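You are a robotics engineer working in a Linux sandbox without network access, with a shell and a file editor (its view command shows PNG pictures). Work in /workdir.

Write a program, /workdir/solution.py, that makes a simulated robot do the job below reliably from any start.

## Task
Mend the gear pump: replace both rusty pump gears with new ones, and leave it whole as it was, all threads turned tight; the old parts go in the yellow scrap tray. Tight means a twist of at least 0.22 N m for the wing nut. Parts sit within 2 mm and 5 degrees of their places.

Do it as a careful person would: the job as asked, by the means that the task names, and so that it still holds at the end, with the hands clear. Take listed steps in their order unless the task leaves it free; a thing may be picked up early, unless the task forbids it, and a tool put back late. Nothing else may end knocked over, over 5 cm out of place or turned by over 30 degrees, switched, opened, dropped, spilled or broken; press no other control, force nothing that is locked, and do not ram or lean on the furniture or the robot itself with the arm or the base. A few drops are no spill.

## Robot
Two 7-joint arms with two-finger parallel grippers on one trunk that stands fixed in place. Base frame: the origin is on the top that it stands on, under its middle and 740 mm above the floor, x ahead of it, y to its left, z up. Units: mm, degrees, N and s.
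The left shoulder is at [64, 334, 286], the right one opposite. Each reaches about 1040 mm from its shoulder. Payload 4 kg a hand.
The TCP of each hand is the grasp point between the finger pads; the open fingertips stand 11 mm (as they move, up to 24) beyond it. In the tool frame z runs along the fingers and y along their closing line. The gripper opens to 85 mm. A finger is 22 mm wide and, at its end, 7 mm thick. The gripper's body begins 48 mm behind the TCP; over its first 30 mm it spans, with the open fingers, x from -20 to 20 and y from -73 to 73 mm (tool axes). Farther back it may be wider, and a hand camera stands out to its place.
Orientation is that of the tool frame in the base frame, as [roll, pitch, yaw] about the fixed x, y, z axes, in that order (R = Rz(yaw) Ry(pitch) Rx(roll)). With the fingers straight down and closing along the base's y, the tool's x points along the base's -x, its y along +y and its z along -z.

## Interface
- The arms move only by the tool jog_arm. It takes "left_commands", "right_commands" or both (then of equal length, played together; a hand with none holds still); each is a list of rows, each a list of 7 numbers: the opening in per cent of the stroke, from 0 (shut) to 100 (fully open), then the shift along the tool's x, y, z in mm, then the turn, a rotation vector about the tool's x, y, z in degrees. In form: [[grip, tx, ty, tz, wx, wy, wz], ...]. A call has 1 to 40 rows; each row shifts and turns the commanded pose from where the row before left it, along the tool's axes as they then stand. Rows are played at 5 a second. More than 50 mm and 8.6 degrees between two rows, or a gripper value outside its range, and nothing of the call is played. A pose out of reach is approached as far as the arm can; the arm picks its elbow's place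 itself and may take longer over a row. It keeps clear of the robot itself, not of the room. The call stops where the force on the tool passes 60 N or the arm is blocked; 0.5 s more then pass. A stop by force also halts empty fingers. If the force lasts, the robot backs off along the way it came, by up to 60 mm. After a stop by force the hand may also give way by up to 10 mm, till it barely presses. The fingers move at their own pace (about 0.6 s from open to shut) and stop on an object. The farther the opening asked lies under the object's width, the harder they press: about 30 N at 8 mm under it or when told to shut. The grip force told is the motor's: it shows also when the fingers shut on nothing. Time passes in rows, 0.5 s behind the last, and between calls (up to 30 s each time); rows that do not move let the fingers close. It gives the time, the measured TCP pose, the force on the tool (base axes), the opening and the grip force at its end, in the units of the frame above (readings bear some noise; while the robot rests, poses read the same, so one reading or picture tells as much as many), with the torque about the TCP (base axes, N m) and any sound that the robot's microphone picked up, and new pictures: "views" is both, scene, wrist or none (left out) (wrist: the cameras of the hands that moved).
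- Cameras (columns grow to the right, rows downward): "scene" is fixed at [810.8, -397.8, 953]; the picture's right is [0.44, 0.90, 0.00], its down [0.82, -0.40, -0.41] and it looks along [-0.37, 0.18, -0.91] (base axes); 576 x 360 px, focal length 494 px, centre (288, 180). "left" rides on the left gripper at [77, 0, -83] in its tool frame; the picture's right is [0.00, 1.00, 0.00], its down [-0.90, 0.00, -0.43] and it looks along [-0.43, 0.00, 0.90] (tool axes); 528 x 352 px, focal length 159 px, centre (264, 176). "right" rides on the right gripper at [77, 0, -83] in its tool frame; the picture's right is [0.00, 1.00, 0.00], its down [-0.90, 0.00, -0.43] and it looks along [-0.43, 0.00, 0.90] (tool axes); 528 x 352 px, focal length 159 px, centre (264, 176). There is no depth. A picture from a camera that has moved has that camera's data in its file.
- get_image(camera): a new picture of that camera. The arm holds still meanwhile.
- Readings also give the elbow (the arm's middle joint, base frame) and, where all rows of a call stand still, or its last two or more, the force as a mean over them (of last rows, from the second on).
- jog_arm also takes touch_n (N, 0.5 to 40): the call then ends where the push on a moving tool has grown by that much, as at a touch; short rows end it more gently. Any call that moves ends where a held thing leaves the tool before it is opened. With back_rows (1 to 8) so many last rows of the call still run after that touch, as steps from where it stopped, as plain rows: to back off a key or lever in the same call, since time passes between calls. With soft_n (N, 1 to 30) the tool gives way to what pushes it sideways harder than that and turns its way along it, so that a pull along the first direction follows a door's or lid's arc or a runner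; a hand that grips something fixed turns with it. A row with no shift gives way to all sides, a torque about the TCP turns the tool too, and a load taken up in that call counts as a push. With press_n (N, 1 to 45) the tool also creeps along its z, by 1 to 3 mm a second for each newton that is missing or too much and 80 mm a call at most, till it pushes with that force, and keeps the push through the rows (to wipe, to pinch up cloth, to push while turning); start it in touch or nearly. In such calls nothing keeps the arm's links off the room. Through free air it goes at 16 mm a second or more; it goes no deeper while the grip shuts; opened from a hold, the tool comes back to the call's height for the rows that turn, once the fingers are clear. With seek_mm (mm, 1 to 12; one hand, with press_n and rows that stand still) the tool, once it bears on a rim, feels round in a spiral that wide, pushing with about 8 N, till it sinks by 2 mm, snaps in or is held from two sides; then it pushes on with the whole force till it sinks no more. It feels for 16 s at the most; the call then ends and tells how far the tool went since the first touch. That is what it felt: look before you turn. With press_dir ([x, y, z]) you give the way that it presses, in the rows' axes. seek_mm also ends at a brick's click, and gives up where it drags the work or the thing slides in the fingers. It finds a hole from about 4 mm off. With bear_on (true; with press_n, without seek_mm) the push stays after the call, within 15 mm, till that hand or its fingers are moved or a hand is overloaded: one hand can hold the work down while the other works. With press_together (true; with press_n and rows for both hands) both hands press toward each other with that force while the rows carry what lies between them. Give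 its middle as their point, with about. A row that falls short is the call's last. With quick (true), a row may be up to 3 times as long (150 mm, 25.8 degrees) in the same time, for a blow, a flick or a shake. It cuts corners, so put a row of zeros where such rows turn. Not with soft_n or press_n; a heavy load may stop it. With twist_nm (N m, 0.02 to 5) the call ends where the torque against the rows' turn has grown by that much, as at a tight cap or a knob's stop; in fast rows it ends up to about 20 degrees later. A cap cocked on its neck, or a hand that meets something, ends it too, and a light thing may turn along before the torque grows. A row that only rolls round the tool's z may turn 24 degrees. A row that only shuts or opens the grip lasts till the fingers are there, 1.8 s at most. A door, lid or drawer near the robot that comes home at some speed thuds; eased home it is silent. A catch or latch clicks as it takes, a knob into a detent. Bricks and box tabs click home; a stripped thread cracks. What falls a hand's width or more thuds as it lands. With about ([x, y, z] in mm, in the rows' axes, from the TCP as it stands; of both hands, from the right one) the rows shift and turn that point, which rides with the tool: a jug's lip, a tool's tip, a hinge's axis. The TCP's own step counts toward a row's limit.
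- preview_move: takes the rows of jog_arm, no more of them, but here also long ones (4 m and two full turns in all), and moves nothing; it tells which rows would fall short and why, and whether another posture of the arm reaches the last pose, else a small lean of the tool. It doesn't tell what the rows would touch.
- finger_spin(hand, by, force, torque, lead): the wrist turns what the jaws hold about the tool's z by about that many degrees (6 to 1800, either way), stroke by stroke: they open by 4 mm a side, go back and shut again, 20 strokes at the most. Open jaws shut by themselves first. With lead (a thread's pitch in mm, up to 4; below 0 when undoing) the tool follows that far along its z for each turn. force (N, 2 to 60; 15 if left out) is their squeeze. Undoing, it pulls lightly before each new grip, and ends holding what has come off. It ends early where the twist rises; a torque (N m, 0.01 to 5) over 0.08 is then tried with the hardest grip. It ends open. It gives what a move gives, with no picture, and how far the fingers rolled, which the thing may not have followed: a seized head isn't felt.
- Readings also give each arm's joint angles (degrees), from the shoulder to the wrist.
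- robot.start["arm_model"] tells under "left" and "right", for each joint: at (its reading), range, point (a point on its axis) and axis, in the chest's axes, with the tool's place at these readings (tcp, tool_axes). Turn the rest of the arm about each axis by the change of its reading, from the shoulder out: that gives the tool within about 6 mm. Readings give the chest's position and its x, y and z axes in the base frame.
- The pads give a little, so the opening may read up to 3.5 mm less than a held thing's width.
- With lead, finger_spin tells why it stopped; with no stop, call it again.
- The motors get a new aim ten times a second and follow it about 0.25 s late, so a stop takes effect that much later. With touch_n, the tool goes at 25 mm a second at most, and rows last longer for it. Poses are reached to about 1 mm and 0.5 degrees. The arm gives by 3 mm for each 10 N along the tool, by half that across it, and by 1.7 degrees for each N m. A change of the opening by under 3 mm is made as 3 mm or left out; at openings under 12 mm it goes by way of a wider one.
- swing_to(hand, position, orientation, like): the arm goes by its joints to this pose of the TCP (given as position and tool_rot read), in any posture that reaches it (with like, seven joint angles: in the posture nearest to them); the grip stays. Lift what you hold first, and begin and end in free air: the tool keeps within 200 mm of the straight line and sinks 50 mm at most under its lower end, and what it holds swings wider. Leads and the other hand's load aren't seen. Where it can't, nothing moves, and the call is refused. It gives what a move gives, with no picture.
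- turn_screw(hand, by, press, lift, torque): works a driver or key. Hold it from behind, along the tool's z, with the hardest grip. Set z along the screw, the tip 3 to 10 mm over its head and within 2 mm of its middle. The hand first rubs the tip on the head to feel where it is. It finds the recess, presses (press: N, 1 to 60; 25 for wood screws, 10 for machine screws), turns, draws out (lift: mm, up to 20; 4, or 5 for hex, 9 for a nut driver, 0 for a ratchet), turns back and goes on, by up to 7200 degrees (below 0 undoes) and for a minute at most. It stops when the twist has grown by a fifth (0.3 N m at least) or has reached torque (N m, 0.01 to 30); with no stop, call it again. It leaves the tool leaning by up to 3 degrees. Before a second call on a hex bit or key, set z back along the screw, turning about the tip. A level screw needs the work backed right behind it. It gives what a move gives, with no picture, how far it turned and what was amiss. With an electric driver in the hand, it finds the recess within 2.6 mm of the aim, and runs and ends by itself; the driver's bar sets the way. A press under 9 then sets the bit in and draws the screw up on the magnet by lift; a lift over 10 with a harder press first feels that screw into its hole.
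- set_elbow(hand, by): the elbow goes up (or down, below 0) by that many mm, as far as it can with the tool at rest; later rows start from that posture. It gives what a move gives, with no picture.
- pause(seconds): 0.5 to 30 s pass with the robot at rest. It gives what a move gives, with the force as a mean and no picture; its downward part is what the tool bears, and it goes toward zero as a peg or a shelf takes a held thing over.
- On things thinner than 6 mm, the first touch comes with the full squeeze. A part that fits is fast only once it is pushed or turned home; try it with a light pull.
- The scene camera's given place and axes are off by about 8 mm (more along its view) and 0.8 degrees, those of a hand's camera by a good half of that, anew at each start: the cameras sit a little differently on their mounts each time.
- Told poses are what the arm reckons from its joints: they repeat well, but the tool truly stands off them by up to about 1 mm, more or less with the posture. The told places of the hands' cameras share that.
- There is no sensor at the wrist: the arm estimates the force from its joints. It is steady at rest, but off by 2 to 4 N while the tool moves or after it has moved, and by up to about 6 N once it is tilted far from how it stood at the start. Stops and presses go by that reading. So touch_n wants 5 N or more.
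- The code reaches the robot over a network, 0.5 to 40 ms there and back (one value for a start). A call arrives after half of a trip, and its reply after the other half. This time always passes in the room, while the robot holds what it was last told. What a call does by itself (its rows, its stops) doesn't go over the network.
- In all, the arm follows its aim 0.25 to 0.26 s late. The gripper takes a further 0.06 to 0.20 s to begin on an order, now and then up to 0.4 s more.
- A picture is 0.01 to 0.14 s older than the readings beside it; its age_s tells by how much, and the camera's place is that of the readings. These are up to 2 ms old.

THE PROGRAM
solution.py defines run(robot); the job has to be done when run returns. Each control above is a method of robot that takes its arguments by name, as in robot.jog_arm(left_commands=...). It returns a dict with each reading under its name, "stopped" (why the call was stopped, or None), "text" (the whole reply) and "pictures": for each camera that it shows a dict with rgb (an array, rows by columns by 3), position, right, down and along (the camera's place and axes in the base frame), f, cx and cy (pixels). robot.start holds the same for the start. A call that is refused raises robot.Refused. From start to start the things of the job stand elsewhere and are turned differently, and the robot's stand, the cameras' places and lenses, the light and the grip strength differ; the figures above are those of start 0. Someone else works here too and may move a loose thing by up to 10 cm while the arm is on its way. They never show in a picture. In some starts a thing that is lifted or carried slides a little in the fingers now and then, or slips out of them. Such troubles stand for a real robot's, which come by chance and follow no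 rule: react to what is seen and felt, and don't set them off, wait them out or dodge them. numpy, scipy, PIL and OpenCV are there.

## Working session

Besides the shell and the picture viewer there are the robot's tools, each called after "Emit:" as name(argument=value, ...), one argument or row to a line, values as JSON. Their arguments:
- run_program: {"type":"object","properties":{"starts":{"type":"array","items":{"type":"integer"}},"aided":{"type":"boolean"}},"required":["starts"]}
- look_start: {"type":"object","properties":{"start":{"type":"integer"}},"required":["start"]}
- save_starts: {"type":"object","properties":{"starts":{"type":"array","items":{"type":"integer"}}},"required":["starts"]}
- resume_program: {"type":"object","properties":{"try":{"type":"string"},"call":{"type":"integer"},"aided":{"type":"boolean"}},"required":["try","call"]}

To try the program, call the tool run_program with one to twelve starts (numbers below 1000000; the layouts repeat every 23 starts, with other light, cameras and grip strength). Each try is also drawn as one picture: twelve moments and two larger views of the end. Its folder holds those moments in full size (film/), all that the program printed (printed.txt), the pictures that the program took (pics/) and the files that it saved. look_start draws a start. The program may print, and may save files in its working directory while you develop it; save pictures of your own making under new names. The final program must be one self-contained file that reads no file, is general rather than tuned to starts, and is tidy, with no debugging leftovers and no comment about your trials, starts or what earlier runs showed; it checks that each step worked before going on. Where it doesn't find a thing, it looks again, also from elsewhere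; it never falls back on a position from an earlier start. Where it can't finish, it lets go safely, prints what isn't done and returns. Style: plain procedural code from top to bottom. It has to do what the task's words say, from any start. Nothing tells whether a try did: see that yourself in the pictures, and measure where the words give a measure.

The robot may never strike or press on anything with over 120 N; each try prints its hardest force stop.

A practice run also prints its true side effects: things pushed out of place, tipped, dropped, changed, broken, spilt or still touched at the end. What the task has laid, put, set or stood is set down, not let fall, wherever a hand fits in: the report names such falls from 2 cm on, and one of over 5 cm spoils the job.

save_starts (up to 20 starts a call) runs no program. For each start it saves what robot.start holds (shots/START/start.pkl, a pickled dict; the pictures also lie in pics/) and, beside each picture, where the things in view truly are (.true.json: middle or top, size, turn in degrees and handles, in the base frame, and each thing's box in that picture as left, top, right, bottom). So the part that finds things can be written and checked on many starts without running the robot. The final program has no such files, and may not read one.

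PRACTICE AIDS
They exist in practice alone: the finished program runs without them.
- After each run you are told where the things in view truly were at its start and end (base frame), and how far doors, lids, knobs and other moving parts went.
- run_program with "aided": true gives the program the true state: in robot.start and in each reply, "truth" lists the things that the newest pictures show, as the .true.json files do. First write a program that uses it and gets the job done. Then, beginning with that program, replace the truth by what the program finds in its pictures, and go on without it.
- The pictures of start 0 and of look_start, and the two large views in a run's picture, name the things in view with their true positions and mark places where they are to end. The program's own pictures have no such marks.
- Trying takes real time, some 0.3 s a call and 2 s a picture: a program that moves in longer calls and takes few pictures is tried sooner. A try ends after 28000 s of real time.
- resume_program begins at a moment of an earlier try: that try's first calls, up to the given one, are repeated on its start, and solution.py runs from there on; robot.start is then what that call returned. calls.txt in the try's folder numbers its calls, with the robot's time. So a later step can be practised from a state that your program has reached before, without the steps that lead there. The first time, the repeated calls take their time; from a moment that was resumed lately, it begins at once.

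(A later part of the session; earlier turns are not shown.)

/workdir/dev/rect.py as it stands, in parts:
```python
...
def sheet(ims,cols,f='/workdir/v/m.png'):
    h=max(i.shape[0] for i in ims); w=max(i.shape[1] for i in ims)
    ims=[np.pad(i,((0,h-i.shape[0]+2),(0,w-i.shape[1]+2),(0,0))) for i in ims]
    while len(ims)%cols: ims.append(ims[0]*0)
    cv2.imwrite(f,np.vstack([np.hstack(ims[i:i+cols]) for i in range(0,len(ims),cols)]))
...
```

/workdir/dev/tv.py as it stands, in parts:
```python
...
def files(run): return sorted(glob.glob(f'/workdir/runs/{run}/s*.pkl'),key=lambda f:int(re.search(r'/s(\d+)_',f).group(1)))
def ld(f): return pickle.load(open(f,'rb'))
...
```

```bash
cd /workdir && sed -n 420,760p dev/main.py
```

```text
def jog(robot, rows, goal, **options):
    """Plays rows that lead to goal; tells whether a touch or a twist ended them."""
    opening = hand['opening'] / .85
    hand['reply'] = robot.jog_arm(right_commands=[[opening, *map(float, row)] for row in rows], **options)
    stopped = hand['reply']['stopped']
    hand['aim'] = measured() if stopped else goal
    if stopped and (not options or 'left the tool' in stopped):
        raise Mishap(stopped)
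    if np.linalg.norm((measured() - hand['aim'])[:3]) > 6:
        hand['aim'] = measured()
        raise Mishap('the arm fell short of its aim')
    return bool(stopped)


def move(robot, goal, step=40., trim=.4, **options):
    """Goes straight to goal, making up for a share (trim) of the error that the hand now has."""
    start = hand['aim'] + trim * (measured() - hand['aim'])
    count = int(max(np.linalg.norm((goal - start)[:3]) / step, np.abs(goal - start)[3:].sum() / 7.5)) + 1
    poses = np.linspace(start, goal, count + 1)
    turns = [attitude(pose) for pose in poses]
    tcps = [pose[:3] - turn.apply([0, 0, PINCH]) for pose, turn in zip(poses, turns)]
    rows = [np.r_[turns[k].inv().apply(tcps[k + 1] - tcps[k]), (turns[k].inv() * turns[k + 1]).as_rotvec(degrees=True)]
            for k in range(count)]
    return any(jog(robot, rows[k:k + 40], poses[min(k + 40, count)], **options) for k in range(0, count, 40))


def raised(pose, by):
    return pose + [0, 0, by, 0, 0, 0]


def rise_to(robot, z, step=15.):
    if z > hand['aim'][2] + 1:
        move(robot, upright(spot(hand['aim']), z, *hand['aim'][3:5]), step)


def ease_down(robot, goal, **options):
    """Comes down on goal in short moves, each trimming the error of the last."""
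    height = min(hand['aim'][2] - goal[2], 14)
    return any(move(robot, raised(goal, height * share), step, .8, **options)
               for share, step in ((.9, 15), (.55, 3), (.25, 3), (0, 3)))


def grip(robot, opening):
    hand['opening'] = opening
    jog(robot, [np.zeros(6)], hand['aim'])


def roll(robot, by, lead=0., per=22.5, rest=0, **options):
    """Turns the upright hand about its axis, rising by lead for each degree."""
    count = int(np.ceil(abs(by) / per))
    rows = [np.array([0, 0, -lead, 0, 0, -1]) * by / count] * count + [np.zeros(6)] * rest
    return jog(robot, rows, hand['aim'] + [0, 0, lead * by, by, 0, 0], **options)


def travel(robot, xy, z, yaw):
    """Takes the empty hand over a place, leaning if it has to."""
    rise_to(robot, HOVER)
    lean = lean_for([(xy, z)], yaw)
    if lean is None:
        raise Mishap('a place is out of reach')
    move(robot, upright(xy, z, yaw, lean))


def facing(xy, yaw=0., period=180):
    """The hand's handiest yaw at a place for a thing turned so; the half turn if that is past the wrist's range."""
    handy = -180 if abs(xy - spot(SHOULDER)) > 340 else -50
    yaws = wrap(yaw, period) + period * np.arange(-12, 13)
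    yaws = yaws[(yaws > -285) & (yaws < 25)]
    return min(yaws, key=lambda y: abs(y - handy)) if len(yaws) else facing(xy, yaw, 180)


def peer(robot, xy, yaw=None, z=HOVER):
    """A view of a place from nearly straight above, as far as the arm reaches."""
    yaw = facing(xy) if yaw is None else yaw
    xy -= 1j * max(local(scene['board'], xy).imag - 160, 0)     # keeps clear of what stands behind the board
    rise_to(robot, HOVER)
    for aside in (62, 30, 0):
        for lean in sorted(range(-14, 31, 2), key=abs):
            pose = upright(xy + (aside - 1.8 * lean) * heading(yaw), z, yaw, lean)
            if in_reach(pose):
                move(robot, pose)
                return look(robot)
    travel(robot, spot(SHOULDER) + 520 * np.exp(1j * np.angle(xy - spot(SHOULDER))), z, yaw)
    return look(robot)


def holding():
    return hand['opening'] == 0 and reading('opening') > 3


# ---------------------------------------------------------------- finding things

def get_ready(robot):
    """Takes the left hand out of the way, and the right arm into a posture that rolls far."""
    turned = Rotation.from_euler('xyz', robot.start['left_tool_rot'], degrees=True)
    parked = np.array([450., 170., 470.])
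    shift = turned.inv().apply(parked - robot.start['left_position']) / 8
    reply = robot.jog_arm(left_commands=[[100, *map(float, shift), 0, 0, 0]] * 8)
    if np.linalg.norm(parked - reply['left_position']) > 40:
        raise Unfinished('the left hand does not get out of the way')
    hand['reply'] = robot.swing_to(hand='right', position=[500, -300, 300], orientation=[180, 0, 180],
                                   like=[-15, 30, -30, 95, 20, 65, 140])
    hand['aim'] = measured()


def overlook(robot):
    """Finds the pump roughly from high up; gives the view that shows it."""
    for xy in (500 - 230j, 400 - 350j, 560 - 100j, 350 - 100j):
        travel(robot, xy, 240, -90)
        view = look(robot)
        pose, mark = red_base(view)
        if mark > .2:
            scene['pump'] = np.r_[pose[:2], TOP, pose[3]]
            return view
    raise Unfinished('the pump is not found')


def find_tray(view):
    xy = level_map(spot(scene['board']), 900, 500, 3)
    patches = blobs(at_level(view, tints(view), xy, TRAY_RIM)[..., 1] > .5, xy, 600)
    if not patches:
        raise Mishap('the tray is not found')
    scene['tray'] = outline_pose(patches[0])


def find_board(view):
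    scene['board'], mark = match([view], BOARD, scene.get('board', scene['pump']), 40, 3, step=2)
    if mark < .08:
        raise Mishap('the board is not found')
    find_tray(view)


def survey(robot):
    """Finds the pump, calibrates the hand camera on it, and finds the board and the tray."""
    views = [overlook(robot)]
    for aside, yaw in ((0, 0), (62, 0), (62, -90), (62, -180), (0, -180), (62, -270)):
        travel(robot, spot(scene['pump']) + aside * heading(yaw), HOVER, yaw)
        views.append(look(robot))
    mount, pump, mark = calibrate(views, scene['pump'])
    if mark < .25:
        raise Mishap('the views of the pump do not agree')
    hand['mount'], scene['pump'] = mount, pump
    find_board(aimed(views[0], mount))


def pump_stays(view):
    pose, mark = match([view], BASE, scene['pump'], 9, 4, step=2)
    return mark > .12 and abs(spot(pose) - spot(scene['pump'])) < 4.5 and abs(pose[3] - scene['pump'][3]) < 2


def find_pump(robot):
    """Measures the pump anew, as it stands loose on the board; gives the view."""
    covered = any('rails' in part and part['seat'] for part in scene['parts'])
    for _ in range(3):
        view = peer(robot, spot(scene['pump']), facing(spot(scene['pump']), scene['pump'][3]))
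        rough, mark = match([view], BASE, scene['pump'], 16, 12, step=2)
        if mark > .22:
            scene['pump'] = match([view], STUDS if covered else OPENED, rough, 2, 1, step=1)[0]
            for part in scene['parts']:
                if part['seat']:
                    part['pose'] = seat_pose(part['seat'])
            return view
        find_board(overlook(robot))
    raise Mishap('the pump is not seen well')


def examine(robot, part, xy):
    """The likeliest lying stance and pose of a part near a place, seen from four sides, and their score."""
    yaw, views = facing(xy), []
    for aside in (100j, -100, -100j, 50):
        view = peer(robot, xy + aside * heading(yaw), yaw)
        views.append(dict(view, mask=cv2.dilate(mask_of(view, part), np.ones((3, 3)))))
    guess = np.r_[xy.real, xy.imag, np.median(ground(xy + circle(8))), 0]
    fits = [(stance, *match(views, stance['model'], guess, 13, 180, step=2.5)) for stance in part['stances'][1:]]
    stance, pose, mark = max(fits, key=lambda fit: fit[2])
    backdrop = np.mean([at_level(view, view['mask'], spot(pose) + circle(38)[None], pose[2]) for view in views])
    return stance, pose, mark - .2 * backdrop


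def search(robot, part):
    """Looks for a part in any stance, around its last place and then all over the board."""
    board = [spot(within(scene['board'], x + y, 0)) for y in (-45j, 70j) for x in (85, 255, -85, -255)]
    rounds = [(xy, closely) for closely in (False, True) for xy in board]
    if part['pose'] is not None:
        last = spot(part['pose'])
        rounds = [(last + aside * heading(facing(last)), True) for aside in (-20, -120, 90)] + rounds
    part.update(part['stances'][0], pose=None, seat=None, astray='rails' in part)
    known = [] if 'rails' in part else [spot(p['pose']) for p in scene['parts'] if p['pose'] is not None and 'rails' not in p]
    tried = known + part['blanks']
    for xy, closely in rounds:
        view = peer(robot, xy, z=170)
        hint, mark = scan(view, part, xy, 240, known)
        if mark > .8 * part['sure']:
            pose, mark = scan(peer(robot, spot(hint)), part, spot(hint), 50, known)
            if mark > part['sure']:
                part['pose'] = np.r_[pose[:2], max(pose[2] - 3, TOP), pose[3]] if part['astray'] else pose
                sight(robot, part)
                return
        for hint in glimpses(view, part) if closely and len(part['stances']) > 1 else []:
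            if all(abs(hint - other) > 20 for other in tried):
                tried.append(hint)
                stance, pose, mark = examine(robot, part, hint)
                if mark > stance['likely']:
                    part.update(stance, pose=pose)
                    return
    raise Unfinished(f"the {part['name']} is not found")


def sight(robot, part):
    """Measures an upright part from straight above its last place; tells whether it is there."""
    xy = spot(part['pose'])
    view = peer(robot, xy, facing(xy, part['pose'][3], part['period']))
    pose, mark = match([view], part['model'], part['pose'], 7, min(part['period'] / 2, 30))
    if mark > part['sure']:
        part['pose'] = pose
    return mark > part['sure']


def locate(robot, part):
    """Makes sure of where a part is and how it stands."""
    if part['seat']:
        find_pump(robot)
    elif part['astray'] or part['tilt'] or not sight(robot, part):
        search(robot, part)


def bare_spot(robot, part, wish, apart):
    """A pose on the bare board in line with the wished one, so far apart from other parts."""
    view = look(robot)
    xy = spot(scene['board']) + level_map(0, 620, 240, 2) * heading(scene['board'][3])
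    odd = (np.abs(at_level(view, tints(view), xy, TOP)) > [.09, .15, .5]).any(2)
    room = 2 * cv2.distanceTransform(1 - odd.astype(np.uint8), cv2.DIST_L2, 5)
    good = (room > 22) & ~inside(scene['pump'], xy, 280, 200) & (local(scene['board'], xy).real > -80)
    for other in scene['parts']:
        if other is not part and other['pose'] is not None and not other['seat']:
            good &= np.abs(xy - spot(other['pose'])) > apart
    if not good.any():
        raise Mishap('no bare place is in view')
    off = xy[good] - spot(wish)
    best = xy[good][np.hypot(off.real, 4 * off.imag).argmin()]
    return np.array([best.real, best.imag, TOP, wish[3]])


def tray_spot(robot, part):
    """A pose on the tray's floor, clear of its walls and of what lies in it."""
    view = look(robot)
    xy = level_map(spot(scene['tray']), 400, 400, 2)
    yellow = np.all([at_level(view, tints(view), xy, z)[..., 1] > .4 for z in (TRAY_FLOOR, TRAY_RIM)], axis=0)
    room = 2 * cv2.distanceTransform(yellow.astype(np.uint8), cv2.DIST_L2, 5)
    good = room > np.clip(room.max() - 1, 23, 42 if part['tilt'] else 29)
    if not good.any():
        raise Mishap('no room is seen in the tray')
    best = xy[good][np.abs(xy[good] - spot(SHOULDER)).argmin()]
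    return np.array([best.real, best.imag, TRAY_FLOOR, 0.])


# ---------------------------------------------------------------- handling parts

def choose_grip(part):
    """The turn from the proper grip, and the opening, that leave the fingers most room; others after a miss."""
    grips = [(0, part['gape']), (0, part['width'] + 10)]
    if part['seat'] or 'rails' in part:
        return grips[0]
    length = 2 * np.abs(part['model'][:, 0, 0]).max()
    grips.insert(1, (90, length + 14))

    def crowding(choice):
        xy = spot(part['pose']) + level_map(0, 28, choice[1] + 20, 2) * heading(part['pose'][3] + choice[0])
        return np.mean(ground(xy, part) > part['pose'][2] + part['pinch'] - 5)

    first = part['misses'] % len(grips)
    return min(grips[first:] + grips[:first], key=crowding)


def pick(robot, part, bound_for):
    """Takes a part in whatever stance it is; tells whether it sits upright and square in the fingers."""
    locate(robot, part)
    turn, hand['opening'] = choose_grip(part)
    xy, foot = spot(part['pose']), part['pose'][2]
    yaw = facing(xy, part['pose'][3] + turn, 180 if turn else part['period'])
    lean = lean_for([(xy, foot + part['pinch'])] + [(p, OVER + part['pinch']) for p in (xy, bound_for)], yaw)
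    if lean is None:
        raise Mishap(f"the {part['name']} is out of reach")
    move(robot, upright(xy, max(HOVER, foot + part['height'] + 14), yaw, lean))
    if move(robot, upright(xy, foot + part['height'] + 14, yaw, lean), 10, touch_n=10):
        part['misses'] += 1
        raise Mishap(f"the hand met something over the {part['name']}")
    view = look(robot)
    if not (pump_stays(view) if part['seat'] else match([view], part['model'], part['pose'], 3)[1] > .7 * part['sure']):
        raise Mishap(f"the {part['name']} has moved")
    goal = upright(xy, foot + part['pinch'], yaw, lean)
    part['misses'] += 1
    ease_down(robot, goal, touch_n=9)
    if measured()[2] > goal[2] + 4:
        raise Mishap(f"the fingers met something at the {part['name']}")
    grip(robot, 0)
    if not holding():
        part['blanks'].append(xy)
    if not holding() or abs(reading('opening') - part['width']) > 3.5 and not turn:
        raise Mishap(f"the {part['name']} is not gripped well")
    here = measured()
    twist = wrap(part['pose'][3] - here[3], part['period'])
    part.update(hold=np.array([local(here, xy).real, foot - here[2], twist, lean]), misses=0, blanks=[])
    return not part['tilt'] and not part['astray'] and abs(twist) < 45


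def hand_for(part, pose):
    """The hand's pose that has the held part at this pose."""
    along, below, twist, lean = part['hold']
    yaw = pose[3] - twist + part['period'] * round((hand['aim'][3] - pose[3] + twist) / part['period'])
    if part['period'] == 30 or not -285 < yaw < 25:
        yaw = facing(spot(pose), pose[3] - twist, part['period'])
    return upright(spot(pose) - along * heading(yaw), pose[2] - below, yaw, lean)


def carry(robot, part, goal):
    """Lifts the held part straight out and takes it over the goal."""
    level = OVER - part['hold'][1]
    part['seat'] = None
    rise_to(robot, min(hand['aim'][2] + 30, level), 5)
    rise_to(robot, level)
    move(robot, hand_for(part, np.r_[goal[:2], OVER, goal[3]]), 25)
    if not holding():
        raise Mishap(f"the {part['name']} is not in the hand")


def check_hold(view, part):
    """Measures how far the held part has slid down in the fingers."""
    here = measured()
    along, below, twist, _ = part['hold']
    pose, mark = match([view], part['model'], within(here, along, here[2] + below - 3, twist), 0, 0, 6, .7)
    note('hold', pose[2] - here[2] - below, mark)
    if mark > .15:
        part['hold'][1] = min(pose[2] - here[2], below)


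def lower(robot, part, goal, depth):
    """Lowers the held part till it bears; tells how high over the goal it stopped."""
    target = hand_for(part, goal)
    if not move(robot, raised(target, -depth), 2, 0, touch_n=8):
        raise Mishap(f"the {part['name']} met no support")
```

```bash
cd /workdir && sed -n 760,1080p dev/main.py
```

```text
        raise Mishap(f"the {part['name']} met no support")
    return measured()[2] - target[2]


def release(robot, part, pose):
    """Lets go of a part that has been set down."""
    part.update(pose=pose, hold=None, astray=False)
    grip(robot, min(reading('opening') + 17, 85))
    rise_to(robot, min(hand['aim'][2] + 25, HOVER), 5)
    rise_to(robot, HOVER)


def set_down(robot, part, goal):
    """Sets the held part on a level support."""
    carry(robot, part, goal)
    if move(robot, raised(hand_for(part, goal), 14), 10, touch_n=10) or lower(robot, part, goal, 9) > 9:
        raise Mishap(f"something is under the {part['name']}")
    release(robot, part, goal)


def tip_up(robot, part):
    """Turns the held, lying part towards upright, with the hand leaning out over the table's edge."""
    wish = within(scene['board'], -88j, TOP, -90)
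    carry(robot, part, within(wish, 40, TOP))
    goal = bare_spot(robot, part, wish, 90)
    if abs(part['hold'][2]) > 45:
        set_down(robot, part, goal)
        return
    carry(robot, part, goal)
    move(robot, upright(spot(goal), hand['aim'][2], hand['aim'][3], min(hand['aim'][4] + part['tilt'], 78)), 20)
    if move(robot, raised(hand['aim'], TOP + 32 - hand['aim'][2]), 10, touch_n=12):
        raise Mishap(f"something is under the {part['name']}")
    if not move(robot, raised(hand['aim'], -34), 2, 0, touch_n=7):
        raise Mishap(f"the {part['name']} met no support")
    release(robot, part, goal + [0, 0, 0, 90])
    part.update(part['stances'][0])


def park(robot, part):
    """Lays the held part aside: on its rails if it has any, else on the bare board."""
    if 'rails' in part:
        set_down(robot, part, within(scene['board'], part['rails'], RAIL_TOP))
    elif part['tilt']:
        tip_up(robot, part)
    else:
        wish = within(scene['board'], 116j, TOP)
        carry(robot, part, within(wish, -40 - 20j, TOP))
        set_down(robot, part, bare_spot(robot, part, wish, 65))


def pick_upright(robot, part):
    """Takes a part squarely, first setting it right if it lies or is hemmed in."""
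    for _ in range(TRIES):
        if pick(robot, part, spot(scene['pump'])):
            return
        park(robot, part)
    raise Mishap(f"the {part['name']} does not stand up")


def fit(robot, part, seat, entry):
    """Lowers the held part into its seat in the pump, which it enters at the height entry."""
    carry(robot, part, seat_pose(seat))
    view = look(robot)
    if not pump_stays(view):
        raise Mishap('the pump has moved')
    check_hold(view, part)
    ease_down(robot, raised(hand_for(part, seat_pose(seat)), entry + 4 - seat[1]), touch_n=9)
    shifts = [0, 1, -1, 1j, -1j, 0, 0, 1.4 + 1.4j, -1.4 - 1.4j, 1.4 - 1.4j, -1.4 + 1.4j, 2.5, -2.5]
    twists = np.array([0, 0, 0, 0, 0, 1, -1, 0, 0, 0, 0, 0, 0]) * (6 if part['period'] == 30 else 1)
    for attempt, (shift, twist) in enumerate(zip(shifts, twists)):
        goal = seat_pose((seat[0] + shift, seat[1], seat[2] + twist))
        if attempt:
            move(robot, raised(hand['aim'], 4), 3, 0)
            move(robot, raised(hand_for(part, goal), hand['aim'][2] - hand_for(part, goal)[2]), 3, .8)
        if lower(robot, part, goal, 9) < 3.3:
            break
    else:
        raise Mishap(f"the {part['name']} does not go into its seat")
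    release(robot, part, seat_pose(seat))
    pose, mark = match([find_pump(robot)], part['model'], seat_pose(seat), 2, min(part['period'] / 2, 30))
    if mark < .6 * part['sure']:
        raise Mishap(f"the {part['name']} is not seen in its seat")
    part.update(pose=pose, seat=(seat[0], seat[1], pose[3] - scene['pump'][3]))


def recover(robot, part):
    """Leaves the hand empty and clear after a mishap."""
    if part['hold'] is not None:
        grip(robot, 0)
        if holding():
            park(robot, part)
            return
        part.update(pose=within(measured(), 0, TOP), hold=None, seat=None)
    part['astray'] = not part['seat']
    if hand['opening'] == 0:
        grip(robot, min(max(reading('opening') + 17, 30), 85))
    rise_to(robot, HOVER, 10)


def persist(robot, part, step, *details):
    """Does a step with a part, starting it over after a mishap."""
    for attempt in range(TRIES):
        try:
            if attempt:
                recover(robot, part)
            return step(robot, part, *details)
        except Mishap as mishap:
            print(f"{part['name']}: {mishap}")
    raise Unfinished(f"the {part['name']} could not be handled")


# ---------------------------------------------------------------- wing nuts

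def clasp(robot, nut, yaw):
    """Grips a nut on its stud anew, with the hand at this yaw."""
    grip(robot, 50)
    if abs(yaw - hand['aim'][3]) > 10:
        roll(robot, yaw - hand['aim'][3])
    move(robot, upright(spot(seat_pose(nut['seat'])), NUT_SEAT + nut['out'] * LEAD + nut['pinch'], yaw), 3, .5)
    grip(robot, 0)
    if abs(reading('opening') - nut['width']) > 3:
        raise Mishap('the wing nut is not gripped well')


def come_to_nut(robot, nut, lowest):
    """Measures a nut on its stud and grips it, with the hand's yaw just above lowest."""
    rise_to(robot, HOVER)
    hand['opening'] = 50
    view = find_pump(robot)
    pose, mark = match([view], nut['model'], seat_pose((nut['seat'][0], NUT_SEAT + nut['out'] * LEAD)), 1, 90, step=1)
    if mark < .6 * nut['sure']:
        if nut['out'] > THREAD - 400:
            nut['seat'] = None
        raise Mishap('the wing nut is not seen on its stud')
    goal = upright(spot(seat_pose(nut['seat'])), pose[2] + nut['pinch'], (pose[3] - lowest) % 180 + lowest)
    move(robot, raised(goal, HOVER - goal[2]))
    if not pump_stays(look(robot)):
        raise Mishap('the pump has moved')
    if ease_down(robot, goal, touch_n=9):
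        raise Mishap('the fingers met something at the wing nut')
    clasp(robot, nut, goal[3])


def turn_nut(robot, nut, by, **options):
    """Turns the gripped nut along its thread, out if by is above zero; tells whether it met resistance."""
    before = hand['aim'][3]
    resisted = roll(robot, by, LEAD, **options)
    nut['out'] = max(nut['out'] + hand['aim'][3] - before, 0)
    return resisted


def comes_free(robot):
    """Pulls lightly on the gripped nut, and stays up if it follows."""
    height, force = measured()[2], reading('ft_force')[2]
    jog(robot, [[0, 0, -1.75, 0, 0, 0]] * 2 + [np.zeros(6)] * 2, raised(hand['aim'], 3.5))
    note('pull', measured()[2] - height, reading('ft_force')[2], force)
    if measured()[2] - height > 1.6 and reading('ft_force')[2] > -8:
        return True
    jog(robot, [[0, 0, 3.5, 0, 0, 0]], raised(hand['aim'], -3.5))
    return False


def unscrew(robot, nut):
    """Turns a nut off its stud. Its last part goes in small steps, as a loose nut may jam when turned on."""
    come_to_nut(robot, nut, -272)
    while THREAD - nut['out'] > 60:
        by = min(max(-90 - hand['aim'][3], 5), THREAD - 54 - nut['out'])
        if turn_nut(robot, nut, by, twist_nm=.6 if nut['out'] else 1.):
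            raise Mishap('the wing nut resists')
        if hand['aim'][3] > -105:
            clasp(robot, nut, hand['aim'][3] - 180)
    for _ in range(40):
        turn_nut(robot, nut, 20, per=10, twist_nm=.6)
        if comes_free(robot):
            note('free at', nut['out'])
            nut['hold'] = np.array([0., -nut['pinch'], 0., 0.])
            return
        if hand['aim'][3] > 0:
            clasp(robot, nut, hand['aim'][3] - 180)
    raise Unfinished('a wing nut does not come off')


def snug(robot, nut):
    """Turns on by degrees till the nut bears firmly; tells whether it does."""
    twists = []
    for _ in range(45):
        twist = reading('ft_torque')[2]
        twists.append(float(twist))
        if twist > .62 and len(twists) > 1:
            note('snug', twists, hand['aim'][3], nut['out'])
            return True
        turn_nut(robot, nut, -.7 if twist > .35 else -1.5, rest=2)
    note('not snug', twists)
    return False


def screw_on(robot, nut):
    """Turns a nut that rests on its stud down till it is tight; tells whether it then sits on the cover."""
    loose = nut['out'] >= THREAD
    come_to_nut(robot, nut, -160)
    if loose:
        move(robot, raised(hand['aim'], -1.5), 3, 0)
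    for stroke in range(30):
        by = -185 - hand['aim'][3]
        if by < -1 and turn_nut(robot, nut, by, per=22.5 if nut['out'] > 500 else 10, twist_nm=.5) and snug(robot, nut):
            break
        if hand['aim'][3] < -170:
            if loose and stroke >= 1:
                loose = comes_free(robot)
                if loose:
                    nut.update(hold=np.array([0., -nut['pinch'], 0., 0.]), seat=None)
                    raise Mishap('the wing nut has not caught its thread')
            clasp(robot, nut, hand['aim'][3] + 180)
    else:
        raise Unfinished('a wing nut does not come tight')
    grip(robot, 50)
    rise_to(robot, HOVER, 10)
    pose, mark = match([find_pump(robot)], nut['model'], seat_pose((nut['seat'][0], NUT_SEAT + 3)), 0, 90, 6, 1)
    note('tight', pose, mark)
    return pose[2] < NUT_SEAT + 3 or nut['out'] < 400


# ---------------------------------------------------------------- the job

def take_off(robot, part):
    """Lays a part aside, and sees that it stays there."""
    if 'out' in part and part['seat']:
        unscrew(robot, part)
    else:
        pick_upright(robot, part)
    park(robot, part)
    locate(robot, part)


def in_tray(robot, part):
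    locate(robot, part)
    find_tray(peer(robot, spot(scene['tray']), z=170))
    return inside(scene['tray'], spot(part['pose']), 140, 110)


def throw_out(robot, part):
    if not part['seat'] and in_tray(robot, part):
        return
    pick(robot, part, spot(scene['tray']))
    carry(robot, part, np.r_[scene['tray'][:2] - [70, 0], 0, 0])
    set_down(robot, part, tray_spot(robot, part))
    if not in_tray(robot, part):
        raise Mishap(f"the {part['name']} is not in the tray")


def put_in(robot, part, seat, entry):
    find_pump(robot)
    pick_upright(robot, part)
    fit(robot, part, seat, entry)


def fasten(robot, nut, x):
    if not nut['seat']:
        put_in(robot, nut, (x, STUD_MOUTH, 0), STUD_TOP)
        nut['out'] = THREAD
    if not screw_on(robot, nut):
        take_off(robot, nut)
        raise Mishap('the wing nut stuck above the cover')


def new_part(name, kind, colour, seat=None, **more):
    part = dict(kind, **kind['stances'][0], name=name, colour=colour, seat=seat, pose=seat and seat_pose(seat),
                hold=None, astray=False, misses=0, blanks=[], **more)
    scene['parts'].append(part)
    return part


def mend(robot):
    get_ready(robot)
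    survey(robot)
    nuts = [new_part('wing nut', NUT, STEEL, (x, NUT_SEAT, 0), out=0.) for x in (-STUD, STUD)]
    cover = new_part('cover', COVER, RED, (0, COVER_SEAT, 0))
    plate = new_part('wear plate', PLATE, BRONZE, (0, PLATE_SEAT, 0))
    rusty = [new_part('rusty gear', GEAR, RUST, (x, GEAR_SEAT, 0)) for x in (-SHAFT, SHAFT)]
    fresh = [new_part('new gear', GEAR, STEEL) for _ in range(2)]

    for gear in fresh:
        persist(robot, gear, search)
    for gear in fresh:
        if inside(within(scene['board'], (cover['rails'] + plate['rails']) / 2, 0), spot(gear['pose']), 170, 250):
            persist(robot, gear, take_off)
    for part in nuts + [cover, plate]:
        persist(robot, part, take_off)
    for gear in rusty:
        persist(robot, gear, throw_out)

    persist(robot, fresh[0], put_in, (-SHAFT, GEAR_SEAT, 0), PLATE_SEAT)
    persist(robot, fresh[1], put_in, (SHAFT, GEAR_SEAT, 15 - fresh[0]['seat'][2]), PLATE_SEAT)
    persist(robot, plate, put_in, (0, PLATE_SEAT, 0), STUD_TOP)
    persist(robot, cover, put_in, (0, COVER_SEAT, 0), STUD_TOP)
    for nut, x in zip(nuts, (-STUD, STUD)):
        persist(robot, nut, fasten, x)
    travel(robot, spot(scene['pump']), 240, -180)


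def note(*words):
    pass


def run(robot):
    hand.update(reply=robot.start, opening=85., mount=np.zeros(6))
    hand['aim'] = measured()
    scene['parts'] = []
    try:
        mend(robot)
        print('The pump is mended.')
    except (Mishap, Unfinished) as reason:
        print('Not finished:', reason)
```

```bash
cd /workdir && cat dev/hook.py dev/inj.py dev/state.py dev/x3.py dev/mk.sh dev/tv.py; ls runs
```

```text
# ======== development hook (not part of the final program)
import pickle as _pk, inspect as _in, time as _tm
np.set_printoptions(precision=1, suppress=True, linewidth=220)
_L = open('log.txt', 'w'); _D = {'n': 0, 'truth': None}
def note(*w):
    print(f"{hand['reply']['t']:6.1f}", *[np.round(x, 2) if isinstance(x, float) else x for x in w], file=_L, flush=True)
def _who():
    return '-'.join([f.function for f in _in.stack(0) if f.function in globals() and not f.function.startswith('_') and f.function not in ('run', 'mend', 'persist', 'look', 'jog', 'match', 'note')][:2][::-1])
class _Proxy:
    def __init__(s, r): s.r = r; s.start = r.start; s.Refused = r.Refused
    def __getattr__(s, k): return getattr(s.r, k)
    def get_image(s, camera):
        q = s.r.get_image(camera=camera); _D['n'] += 1; _D['truth'] = q.get('truth')
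        st = {'scene': {**scene, 'parts': [{k: v for k, v in p.items() if k not in ('model', 'stances')} for p in scene['parts']]}, 'mount': hand['mount'], 'aim': hand['aim']}
        _pk.dump({'pic': q['pictures'][camera], 'r': {k: v for k, v in hand['reply'].items() if k != 'pictures'}, 'truth': q.get('truth'), 'state': st}, open(f"s{_D['n']:03d}_{_who()}.pkl", 'wb'))
        return q
    def jog_arm(s, **k):
        q = s.r.jog_arm(**k)
        ex = [l for l in q['text'].split('\n') if not l.startswith(('left_', 'right_', 'chest', 't:', 'right joints allow', 'left joints allow'))]
        if ex and 'changed by as much as was asked' not in str(ex): note('  jog', _who(), q['right_position'], q['right_ft_force'], q['right_ft_torque'][2], q['right_opening'], str(ex)[:170])
        if 'after' in _D: _D['after'](s.r, q, k)
        return q
_best_of = best_of
def best_of(view, model, poses, steps):
    t0 = _tm.process_time(); pose, mark = _best_of(view, model, poses, steps)
    names = {id(st['model']): (n, st['tilt']) for n, k in (('gear', GEAR), ('wing', NUT), ('plate', PLATE), ('cover', COVER)) for st in k['stances']}
    names.update({id(STUDS): ('body', 'S'), id(OPENED): ('body', 'O'), id(BOARD): ('board', 0)})
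    n, tl = names.get(id(model), (None, 0)); err = ''
    if tl and not isinstance(tl, str) and len(view) > 1: return pose, mark
    if n and _D['truth']:
        c = [t for t in _D['truth'] if n in t['name'] and (n != 'gear' or t['name'].endswith('gear')) and 'foot_top_z' in t]
        if c:
            t = min(c, key=lambda t: abs(spot(t['centre']) - spot(pose)))
            err = f"err {pose[0]-t['centre'][0]:.1f} {pose[1]-t['centre'][1]:.1f} {pose[2]-t['foot_top_z'][0]:.1f} {wrap(pose[3]-t['yaw'], 30 if n == 'gear' else 180):.1f}" + (f" tilt {t['tilt']}" if t['tilt'] else '')
    if n: note(f"s{_D['n']:03d}", _who().replace('-best_of', ''), n, tl or '', pose, f'{mark:.2f}', err, f'{_tm.process_time()-t0:.1f}s' if _tm.process_time() - t0 > 1 else '')
    return pose, mark
_examine = examine
def examine(robot, part, xy):
    st, pose, mark = _examine(robot, part, xy)
    c = [t for t in _D['truth'] or [] if part['name'].split()[-1] == t['name'].split()[-1]]
    t = min(c, key=lambda t: abs(spot(t['centre']) - spot(pose))) if c else None
    note(f"s{_D['n']:03d} EXAMINE", np.round(xy), st['tilt'], pose, f'{mark:.2f}', t and (t['centre'], t['tilt'])); return st, pose, mark
_calibrate = calibrate
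def calibrate(v, p):
    r = _calibrate(v, p); note('cal', np.round(r[0], 2).tolist(), np.round(r[1], 2).tolist(), r[2]); return r
_lower = lower
def lower(robot, part, goal, depth):
    e = (measured() - hand_for(part, goal)); r = _lower(robot, part, goal, depth)
    note('LOWER', part['name'], 'off', e[[0, 1, 3]], 'then', (measured() - hand_for(part, goal))[:2], 'short', float(r), 'hold', part['hold'], 'F', reading('ft_force')); return r
_persist = persist
def persist(robot, part, step, *d):
    note('==', step.__name__, part['name']); return _persist(robot, part, step, *d)
_recover = recover
def recover(robot, part):
    note('!! recover', part['name'], measured(), reading('opening')); return _recover(robot, part)
_run = run
def run(robot):
    _run(_Proxy(robot)); print('t', hand['reply']['t'])

# ---- injected slip-outs (development only): SLIPS[(name, nth hold)] = ('z'|'xy', mm)
SLIPS = {}; _D.update(holds={}, cur=None)
_jog_arm = _Proxy.jog_arm
def _slipping(s, **k):
    held = [p for p in scene.get('parts', []) if p['hold'] is not None]
    if not held or 'right_commands' not in k: _D['cur'] = None; return _jog_arm(s, **k)
    p = held[0]
    if _D['cur'] is None:
        n = _D['holds'][p['name']] = _D['holds'].get(p['name'], 0) + 1
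        _D['cur'] = {'slip': SLIPS.get((p['name'], n)), 'z': 0., 'xy': 0.}
    c = _D['cur']
    if c['slip']:
        rows = k['right_commands']
        for i, r in enumerate(rows):
            c['z'] += max(-r[3], 0); c['xy'] += np.hypot(r[1], r[2])
            if c[c['slip'][0]] >= c['slip'][1]:
                op = min((p['width'] + 7) / .85, 100); c['slip'] = None
                q = _jog_arm(s, right_commands=rows[:i + 1] + [[op] + r[1:], [op] + [0] * 6, [0] * 7])
                note('SLIP', p['name'], q['right_position']); return dict(q, stopped='the held thing left the tool')
    return _jog_arm(s, **k)
_Proxy.jog_arm = _slipping
_search = search
def search(robot, part):
    _search(robot, part)
    c = [t for t in _D['truth'] or [] if part['name'].split()[-1] == t['name'].split()[-1] and 'tilt' in t]
    t = min(c, key=lambda t: abs(spot(t['centre']) - spot(part['pose']))) if c else None
    note('FOUND', part['name'], part['tilt'], part['pose'], t and (t['name'], t['centre'], t['tilt'], t['foot_top_z']))

def restore(robot):
    hand['mount'] = np.array([2.62, -4., 2.72, .48, -.88, .16]); hand['opening'] = 40.
    scene.update(pump=np.array([475.93, -184.18, 12., -.13]), board=np.array([476.5, -194.4, 12., -.31]), tray=np.array([688., -141.4, 12., 0.]))
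    P = [new_part('wing nut', NUT, STEEL, out=0.) for _ in range(2)] + [new_part('cover', COVER, RED), new_part('wear plate', PLATE, BRONZE)] + [new_part('rusty gear', GEAR, RUST) for _ in range(2)] + [new_part('new gear', GEAR, STEEL) for _ in range(2)]
    for p, q in zip(P, ([411.67, -78.21, 12, -12.87], [542.36, -78.88, 12, 10.34], [312.67, -118.91, 22, -1.11], [311.06, -203.12, 22, -.24], [647.94, -151.15, 16, -1.69], [692.23, -171.03, 16, -16.4], [715.82, -335.82, 12, 21.95], [477.13, -78.66, 12, 0])): p['pose'] = np.array(q, float)
    return P
def _near_(part, xy):
    c = [t for t in _D['truth'] or [] if t['name'].startswith(part['name'].split()[0]) and t['name'].endswith(part['name'].split()[-1])]
    known = [spot(p['pose']) for p in scene['parts'] if p is not part and p['pose'] is not None and p['name'] == part['name']]
    c = [t for t in c if all(abs(spot(t['centre']) - k) > 10 for k in known) and t['centre'][2] > 0]
    return min(c, key=lambda t: abs(spot(t['centre']) - xy)) if c else None
def drop(robot, part, xy, z=OVER, lean=0, way=30):
    carry(robot, part, np.r_[xy.real, xy.imag, 0, 0])
    if lean: move(robot, upright(spot(hand['aim']), hand['aim'][2], hand['aim'][3], lean))
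    if z < OVER: move(robot, raised(hand['aim'], z - OVER))
    hand['opening'] = part['width'] + 10
    move(robot, hand['aim'] + [np.real(way), np.imag(way), 0, 0, 0, 0], 10)
    part.update(hold=None, pose=np.r_[xy.real, xy.imag, TOP, 0.]); hand['opening'] = 60
    note('DROP', part['name'], xy, z, lean)

SLIPS.update({('new gear', 1): ('xy', 150), ('wear plate', 1): ('xy', 45), ('cover', 1): ('xy', 110), ('wing nut', 1): ('xy', 70)})
def mend(robot):
    P = restore(robot); nuts, (cover, plate), rusty, fresh = P[:2], P[2:4], P[4:6], P[6:]
    persist(robot, fresh[0], put_in, (-SHAFT, GEAR_SEAT, 0), PLATE_SEAT)
    persist(robot, fresh[1], put_in, (SHAFT, GEAR_SEAT, 15 - fresh[0]['seat'][2]), PLATE_SEAT)
    persist(robot, plate, put_in, (0, PLATE_SEAT, 0), STUD_TOP)
    persist(robot, cover, put_in, (0, COVER_SEAT, 0), STUD_TOP)
    persist(robot, nuts[0], put_in, (-STUD, STUD_MOUTH, 0), STUD_TOP)
cd /workdir; cat dev/main.py dev/hook.py "$@" > solution.py; python -m py_compile solution.py
import sys; sys.path.insert(0,'/workdir/dev')
import pickle,re,glob,time,types
from rect import sheet
import main
from main import *
np.set_printoptions(precision=2,suppress=True,linewidth=200)
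def files(run): return sorted(glob.glob(f'/workdir/runs/{run}/s*.pkl'),key=lambda f:int(re.search(r'/s(\d+)_',f).group(1)))
def ld(f): return pickle.load(open(f,'rb'))
def view_of(v,mount=None):
    hand['mount']=v['state']['mount'] if mount is None else mount
    if 'state' in v: scene.update(v['state']['scene'])
    return look(types.SimpleNamespace(get_image=lambda camera:{'pictures':{'right':v['pic']}}))
RUNS=['011_start1','011_start3','012_start2','012_start4','012_start5','012_start6']
def draw(view, model, pose, box=330, pad=12):
    xy,z = placed(model[:,0], np.array([pose], float)); uv = project(view, xy,z)[0]; uv=np.c_[uv.real,uv.imag]
    e=local(pose,spot(view['eye'])); seen = ((np.r_[e.real,e.imag,view['eye'][2]-pose[2]]-model[:,0])*model[:,2]).sum(1)>0
    lo = np.clip(uv.min(0) - pad, 0, [500, 330]).astype(int); hi = np.clip(uv.max(0) + pad, lo + 10, [528, 352]).astype(int)
    k = box / max(hi - lo)
    im = cv2.resize(view['rgb'][lo[1]:hi[1], lo[0]:hi[0], ::-1], None, fx=k, fy=k, interpolation=cv2.INTER_CUBIC)
    for u in uv[seen]:
        q = np.round((u - lo + .5) * k - .5).astype(int)
        if 0 <= q[0] < im.shape[1] and 0 <= q[1] < im.shape[0]: cv2.circle(im, tuple(map(int, q)), 1, (255, 255, 0), -1)
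    return im
def axis_err(d1,d2,depths=(30,60,110,140)):
    a=np.radians(25.5); M=np.array([[0,1,0],[-np.cos(a),0,-np.sin(a)],[-np.sin(a),0,np.cos(a)]]).T; C=np.array([77.4,0,-82.2]); out=[]
    c=[(C+M@d[:3],M@Rotation.from_rotvec(d[3:],degrees=True).as_matrix()) for d in(d1,d2)]
    for z in depths:
        r=c[1][1]@(c[0][1].T@(np.array([0,0,z])-c[0][0])); out.append((c[1][0]+r*(z-c[1][0][2])/r[2])[:2])
    return np.array(out).T
003_start0
004_start0
005_start0
006_start0
007_start0
008_start0
009_start0
010_start0
011_start1
011_start3
012_start2
012_start4
012_start5
012_start6
013_start5
014_start5
015_start5
016_start8
017_start4
018_start4
019_start2
020_start4
021_start4
```

```bash
cd /workdir && cat dev/p12.py dev/p13.py; grep -E "EXAMINE|SLIP|FOUND|==|!!" runs/021_start4/log.txt | head -50; ls runs/021_start4 | head -80
```

```text
from tv import *
def odd(w): return cv2.GaussianBlur((np.abs(cv2.GaussianBlur(tints(w),(0,0),.6))>[.07,.1,.6]).any(2).astype(np.float32),(0,0),.8)
def ring(run,k,part,kind):
    A=files(run); vs=[]
    for j in k:
        v=ld(A[j-1]); w=view_of(v)
        vs.append(dict(w,mask=cv2.dilate(mask_of(w,part) if kind==0 else odd(w),np.ones((3,3)))))
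    return vs,v['truth']
def ex(vs,part,xy):
    g=np.r_[xy.real,xy.imag,ground(np.array([xy])),0]
    r=[(st,*match(vs,st['model'],g,10,180,step=2.5)) for st in part['stances'][1:]]
    b=max(r,key=lambda f:f[2]); o=max([f[2] for f in r if f[0]['tilt']!=b[0]['tilt']])
    e=score([{k:x for k,x in v.items() if k!='mask'} for v in vs],b[0]['model'],b[1][None])[0]
    return f"{b[0]['tilt']:3d} {b[1][0]:4.0f} {b[1][1]:4.0f} {wrap(b[1][3],360):4.0f} tot {b[2]:5.2f} margin {b[2]-o:.2f} edge {e:.2f}"
G=dict(GEAR,colour=STEEL); N=dict(NUT,colour=STEEL); R=dict(GEAR,colour=RUST)
if __name__=='__main__':
  for run,k,part,pl in (('020_start4',13,N,[423-58j,440-30j,475-145j]),('020_start4',28,G,[374-87j,411-78j,400-30j]),('020_start4',36,G,[558-291j,520-325j,540-360j,615-273j]),('020_start4',46,G,[539-265j,490-325j,475-222j,475-184j]),('020_start4',46,N,[490-325j,615-273j,475-222j]),('020_start4',67,R,[630-229j,615-273j,560-200j])):
    V=[ring(run,range(k-3,k+1),part,kind)[0] for kind in(0,1)]
    for xy in pl: print(k,xy,' | '.join(ex(vs,part,xy) for vs in V))
from tv import *
from scipy.ndimage import maximum_filter
def signs(view,part,middle):
    xy = level_map(middle, 240, 336, 2)
    pixels = project(view, xy, ground(xy) + 15)
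    coloured = sample(mask_of(view, part), pixels)
    field = sample(view['field'], 2 * pixels)
    soft = lambda m: cv2.GaussianBlur(m, (0, 0), 4.5)
    near = soft(coloured)
    b = soft(np.linalg.norm(field, axis=2)) - np.linalg.norm(soft(field), axis=2)
    s = near * b * 3 * (1 - .6*cv2.GaussianBlur(coloured, (0, 0), 14)) * (inside(scene['board'], xy, 840, 370) & (pixels.imag > 5) & (pixels.imag < 200))
    pk = (s == maximum_filter(s, 17)) & (s > .08)
    o=np.argsort(-s[pk]); return xy[pk][o], s[pk][o], b[pk][o], s, near[pk][o]
ims=[]
for run,k,col in (('020_start4',9,STEEL),('020_start4',10,STEEL),('020_start4',11,STEEL),('020_start4',13,STEEL),('020_start4',24,STEEL),('020_start4',32,STEEL),('020_start4',42,STEEL),('020_start4',63,RUST),('019_start2',14,STEEL),('019_start2',20,STEEL),('019_start2',33,STEEL),('019_start2',43,STEEL),('019_start2',54,STEEL),('019_start2',59,STEEL),('016_start8',36,STEEL)):
    v=ld(files(run)[k-1]); w=view_of(v)
    if 'tray' not in scene or np.ndim(scene['tray'])==0 or len(scene['tray'])!=4 or run[:3]=='016': scene['tray']=np.array([689,-140,12,0.]); scene['parts']=[]
    xy,s,b,S,n=signs(w,dict(colour=col),spot(w['eye']))
    out=[]
    for p,a,c,nn in list(zip(xy,s,b,n))[:7]:
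        t=min([t for t in v['truth'] if t['name'].endswith(('gear','nut'))],key=lambda t:abs(spot(t['centre'])-p)); d=abs(spot(t['centre'])-p)
        out.append(f"{a:.2f}/{c:.2f} "+(f"{t['name'][:3].upper()}{t['tilt']}+{d:.0f}" if d<16 else f"({p.real:.0f},{p.imag:.0f})"))
    print(run[:3],k,' | '.join(out))
    xy=level_map(spot(w['eye']),240,336,2); im=at_level(w,w['rgb'],xy,25)[...,::-1]
    ims.append(cv2.resize(np.hstack([im,np.dstack([np.clip(S*400,0,255)]*3).astype(np.uint8)])[::-1],None,fx=1.3,fy=1.3))
sheet(ims,4)
 505.8 == put_in new gear
 522.8 SLIP new gear [545.6, -235.0, 171.5]
 525.9 !! recover new gear [ 545.6 -235.   155.5 -182.8    0.1   -0.1] 0.0
 535.9 s009 EXAMINE (515-171j) 90 [ 510.9 -177.8   60.   -78.8] -0.14 ([477.0, -79.0, 37.0], 0)
 544.3 s013 EXAMINE (467-327j) 90 [ 474.4 -341.3   12.     0. ] -0.01 ([589.0, -339.0, 29.0], 119)
 553.1 s017 EXAMINE (511-327j) 90 [ 524.9 -338.8   12.    -2.8] -0.00 ([589.0, -339.0, 29.0], 119)
 560.9 s021 EXAMINE (603-353j) 119 [ 586.3 -347.7    0.    75.6] -0.01 ([589.0, -339.0, 29.0], 119)
 567.9 s025 EXAMINE (473-207j) 90 [ 484.9 -197.6   60.    89.6] -0.17 ([477.0, -79.0, 37.0], 0)
 577.7 s029 EXAMINE (513-223j) 90 [ 509.3 -209.3   28.   -94.8] -0.09 ([477.0, -79.0, 37.0], 0)
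 589.7 s034 EXAMINE (556-330j) 90 [ 559.1 -344.9   12.     3.8] -0.08 ([589.0, -339.0, 29.0], 119)
 599.6 s039 EXAMINE (437-181j) 119 [ 435.6 -181.6   60.   126.7] -0.10 ([477.0, -79.0, 37.0], 0)
 609.8 s043 EXAMINE (415-327j) 90 [ 427.3 -338.2   12.   181.5] 0.01 ([589.0, -339.0, 29.0], 119)
 653.5 s056 EXAMINE (439-327j) 90 [ 454.3 -338.7   12.   182.6] -0.01 ([589.0, -339.0, 29.0], 119)
 668.8 s062 EXAMINE (481-158j) 90 [ 491.4 -170.9   28.    89.8] -0.11 ([477.0, -79.0, 37.0], 0)
 680.4 !! recover new gear [-23.1 -85.7 130.2   0.2   2.2  -0.2] 30.0
 727.2 s080 EXAMINE (513-164j) 90 [ 508.7 -172.9   60.   100. ] -0.15 ([477.0, -79.0, 37.0], 0)
 735.7 s084 EXAMINE (603-348j) 119 [ 590.8 -347.6    0.    86. ] -0.01 ([589.0, -339.0, 29.0], 119)
 744.3 s088 EXAMINE (511-328j) 90 [ 522.7 -338.1   12.    -0.5] 0.01 ([589.0, -339.0, 29.0], 119)
 753.7 s092 EXAMINE (471-328j) 90 [ 480.9 -338.6   12.  -179.4] -0.01 ([589.0, -339.0, 29.0], 119)
 762.4 s096 EXAMINE (437-328j) 90 [ 446.8 -341.5   12.     0.5] -0.01 ([589.0, -339.0, 29.0], 119)
 769.5 s100 EXAMINE (471-206j) 90 [ 478.1 -197.7   60.    90. ] -0.21 ([477.0, -79.0, 37.0], 0)
 779.7 s104 EXAMINE (545-328j) 90 [ 556.3 -341.6   12.    -1.4] -0.06 ([589.0, -339.0, 29.0], 119)
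 786.5 s108 EXAMINE (511-222j) 90 [ 509.5 -207.7   28.   -89.4] -0.09 ([477.0, -79.0, 37.0], 0)
 800.6 s114 EXAMINE (437-194j) 119 [ 435.6 -185.7   60.   133.8] -0.08 ([477.0, -79.0, 37.0], 0)
 809.3 s118 EXAMINE (481-158j) 90 [ 492.5 -150.8   28.    89.6] -0.15 ([477.0, -79.0, 37.0], 0)
 819.0 s122 EXAMINE (413-328j) 90 [ 425.2 -340.2   12.   177.2] 0.01 ([589.0, -339.0, 29.0], 119)
 829.9 !! recover new gear [-29.3 -85.6 130.   -0.2   2.5  -0.1] 30.0
 877.6 s139 EXAMINE (514-162j) 90 [ 508.3 -175.1   60.   100. ] -0.12 ([477.0, -79.0, 37.0], 0)
 887.2 s143 EXAMINE (604-348j) 119 [ 591.2 -353.     0.    80.6] -0.01 ([589.0, -339.0, 29.0], 119)
 895.8 s147 EXAMINE (508-328j) 90 [ 522.5 -338.1   12.    -0.2] 0.01 ([589.0, -339.0, 29.0], 119)
 904.5 s151 EXAMINE (470-328j) 90 [ 480.7 -338.3   12.   180.9] -0.01 ([589.0, -339.0, 29.0], 119)
 911.5 s155 EXAMINE (470-206j) 90 [ 477.1 -197.6   60.    90.2] -0.20 ([477.0, -79.0, 37.0], 0)
 921.1 s159 EXAMINE (510-222j) 90 [ 511.9 -207.7   28.   -88.3] -0.10 ([477.0, -79.0, 37.0], 0)
 935.9 s165 EXAMINE (436-195j) 119 [ 434.8 -185.9   60.   134.4] -0.07 ([477.0, -79.0, 37.0], 0)
 945.2 s169 EXAMINE (480-159j) 90 [ 477.1 -171.1   28.   -87.4] -0.18 ([477.0, -79.0, 37.0], 0)
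 955.4 s173 EXAMINE (418-327j) 90 [ 431.3 -338.6   12.   182.4] -0.00 ([589.0, -339.0, 29.0], 119)
 966.2 !! recover new gear [ -9.6 -81.2 131.   -0.2   2.3  -0. ] 30.0
1014.4 s190 EXAMINE (514-171j) 90 [ 511.3 -177.8   60.   -79.3] -0.13 ([477.0, -79.0, 37.0], 0)
1024.2 s194 EXAMINE (604-351j) 119 [ 591.  -353.     0.    85.7] -0.01 ([589.0, -339.0, 29.0], 119)
1032.8 s198 EXAMINE (510-327j) 90 [ 525.1 -342.6   12.    -2.8] 0.01 ([589.0, -339.0, 29.0], 119)
1041.4 s202 EXAMINE (472-327j) 90 [ 483.  -342.1   12.  -179.2] -0.02 ([589.0, -339.0, 29.0], 119)
1050.0 s206 EXAMINE (470-205j) 90 [ 477.2 -197.7   60.    89.8] -0.19 ([477.0, -79.0, 37.0], 0)
1059.6 s210 EXAMINE (510-223j) 90 [ 510.7 -207.9   28.   -90.2] -0.12 ([477.0, -79.0, 37.0], 0)
1073.1 s216 EXAMINE (437-195j) 119 [ 435.9 -184.6   60.   132.1] -0.07 ([477.0, -79.0, 37.0], 0)
1082.5 s220 EXAMINE (481-159j) 90 [ 492.5 -150.8   28.    89.2] -0.15 ([477.0, -79.0, 37.0], 0)
1092.0 s224 EXAMINE (415-327j) 90 [ 429.9 -342.7   12.  -176.7] 0.01 ([589.0, -339.0, 29.0], 119)
1102.7 !! recover new gear [-22.2 -85.7 130.5   0.1   2.5  -0.1] 30.0
1153.2 s242 EXAMINE (515-170j) 90 [ 510.3 -178.3   60.   -80.7] -0.12 ([477.0, -79.0, 37.0], 0)
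1163.6 s246 EXAMINE (603-348j) 119 [ 590.1 -347.5    0.    85.1] -0.00 ([589.0, -339.0, 29.0], 119)
1171.2 s250 EXAMINE (505-328j) 90 [ 520.1 -339.4   12.    -4.6] 0.00 ([589.0, -339.0, 29.0], 119)
calls.txt
film
film.png
log.txt
pics
printed.txt
s001_find_pump-peer.pkl
s002_sight-peer.pkl
s003_pick_upright-pick.pkl
s004_find_pump-peer.pkl
s005_search-peer.pkl
s006_examine-peer.pkl
s007_examine-peer.pkl
s008_examine-peer.pkl
s009_examine-peer.pkl
s010_examine-peer.pkl
s011_examine-peer.pkl
s012_examine-peer.pkl
s013_examine-peer.pkl
s014_examine-peer.pkl
s015_examine-peer.pkl
s016_examine-peer.pkl
s017_examine-peer.pkl
s018_examine-peer.pkl
s019_examine-peer.pkl
s020_examine-peer.pkl
s021_examine-peer.pkl
s022_examine-peer.pkl
s023_examine-peer.pkl
s024_examine-peer.pkl
s025_examine-peer.pkl
s026_examine-peer.pkl
s027_examine-peer.pkl
s028_examine-peer.pkl
s029_examine-peer.pkl
s030_search-peer.pkl
s031_examine-peer.pkl
s032_examine-peer.pkl
s033_examine-peer.pkl
s034_examine-peer.pkl
s035_search-peer.pkl
s036_examine-peer.pkl
s037_examine-peer.pkl
s038_examine-peer.pkl
s039_examine-peer.pkl
s040_examine-peer.pkl
s041_examine-peer.pkl
s042_examine-peer.pkl
s043_examine-peer.pkl
s044_search-peer.pkl
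s045_search-peer.pkl
s046_search-peer.pkl
s047_search-peer.pkl
s048_search-peer.pkl
s049_search-peer.pkl
s050_search-peer.pkl
s051_search-peer.pkl
s052_search-peer.pkl
s053_examine-peer.pkl
s054_examine-peer.pkl
s055_examine-peer.pkl
s056_examine-peer.pkl
s057_search-peer.pkl
s058_search-peer.pkl
s059_examine-peer.pkl
s060_examine-peer.pkl
s061_examine-peer.pkl
s062_examine-peer.pkl
s063_search-peer.pkl
s064_examine-peer.pkl
s065_find_pump-peer.pkl
s066_search-peer.pkl
s067_search-peer.pkl
s068_search-peer.pkl
s069_search-peer.pkl
s070_search-peer.pkl
s071_search-peer.pkl
s072_search-peer.pkl
s073_search-peer.pkl
s074_search-peer.pkl
```

```bash
cd /workdir && cat dev/vw.py | head -30; cat dev/rect.py | grep -A12 "def sheet"; cat > dev/p14.py <<'E'
from tv import *
A=files('021_start4')
ims=[ld(A[k-1])['pic']['rgb'][...,::-1] for k in (5,18,19,20,21,30)]
sheet([cv2.resize(i,None,fx=1.3,fy=1.3) for i in ims],2)
E
cd dev && python p14.py
```

```text
import sys, pickle, cv2, numpy as np
# usage: vw.py scale cols file[:x0,y0,x1,y1] ...
sc=float(sys.argv[1]); cols=int(sys.argv[2]); ims=[]
for a in sys.argv[3:]:
    f,*c=a.split(":"); import glob; f=sorted(glob.glob(f))[-1]
    im = pickle.load(open(f,'rb'))['pic']['rgb'][...,::-1] if f.endswith('pkl') else cv2.imread(f)
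    if c:
        x0,y0,x1,y1=map(int,c[0].split(',')); im=im[y0:y1,x0:x1]
    ims.append(cv2.resize(im,None,fx=sc,fy=sc,interpolation=cv2.INTER_CUBIC))
h=max(i.shape[0] for i in ims); w=max(i.shape[1] for i in ims)
ims=[np.pad(i,((0,h-i.shape[0]),(0,w-i.shape[1]),(0,0))) for i in ims]
while len(ims)%cols: ims.append(ims[0]*0)
cv2.imwrite('/workdir/v/m.png',np.vstack([np.hstack(ims[i:i+cols]) for i in range(0,len(ims),cols)]))
def sheet(ims,cols,f='/workdir/v/m.png'):
    h=max(i.shape[0] for i in ims); w=max(i.shape[1] for i in ims)
    ims=[np.pad(i,((0,h-i.shape[0]+2),(0,w-i.shape[1]+2),(0,0))) for i in ims]
    while len(ims)%cols: ims.append(ims[0]*0)
    cv2.imwrite(f,np.vstack([np.hstack(ims[i:i+cols]) for i in range(0,len(ims),cols)]))
D0=np.array([0.554,4.018,10.972,-0.442,-0.256,0.053])
```

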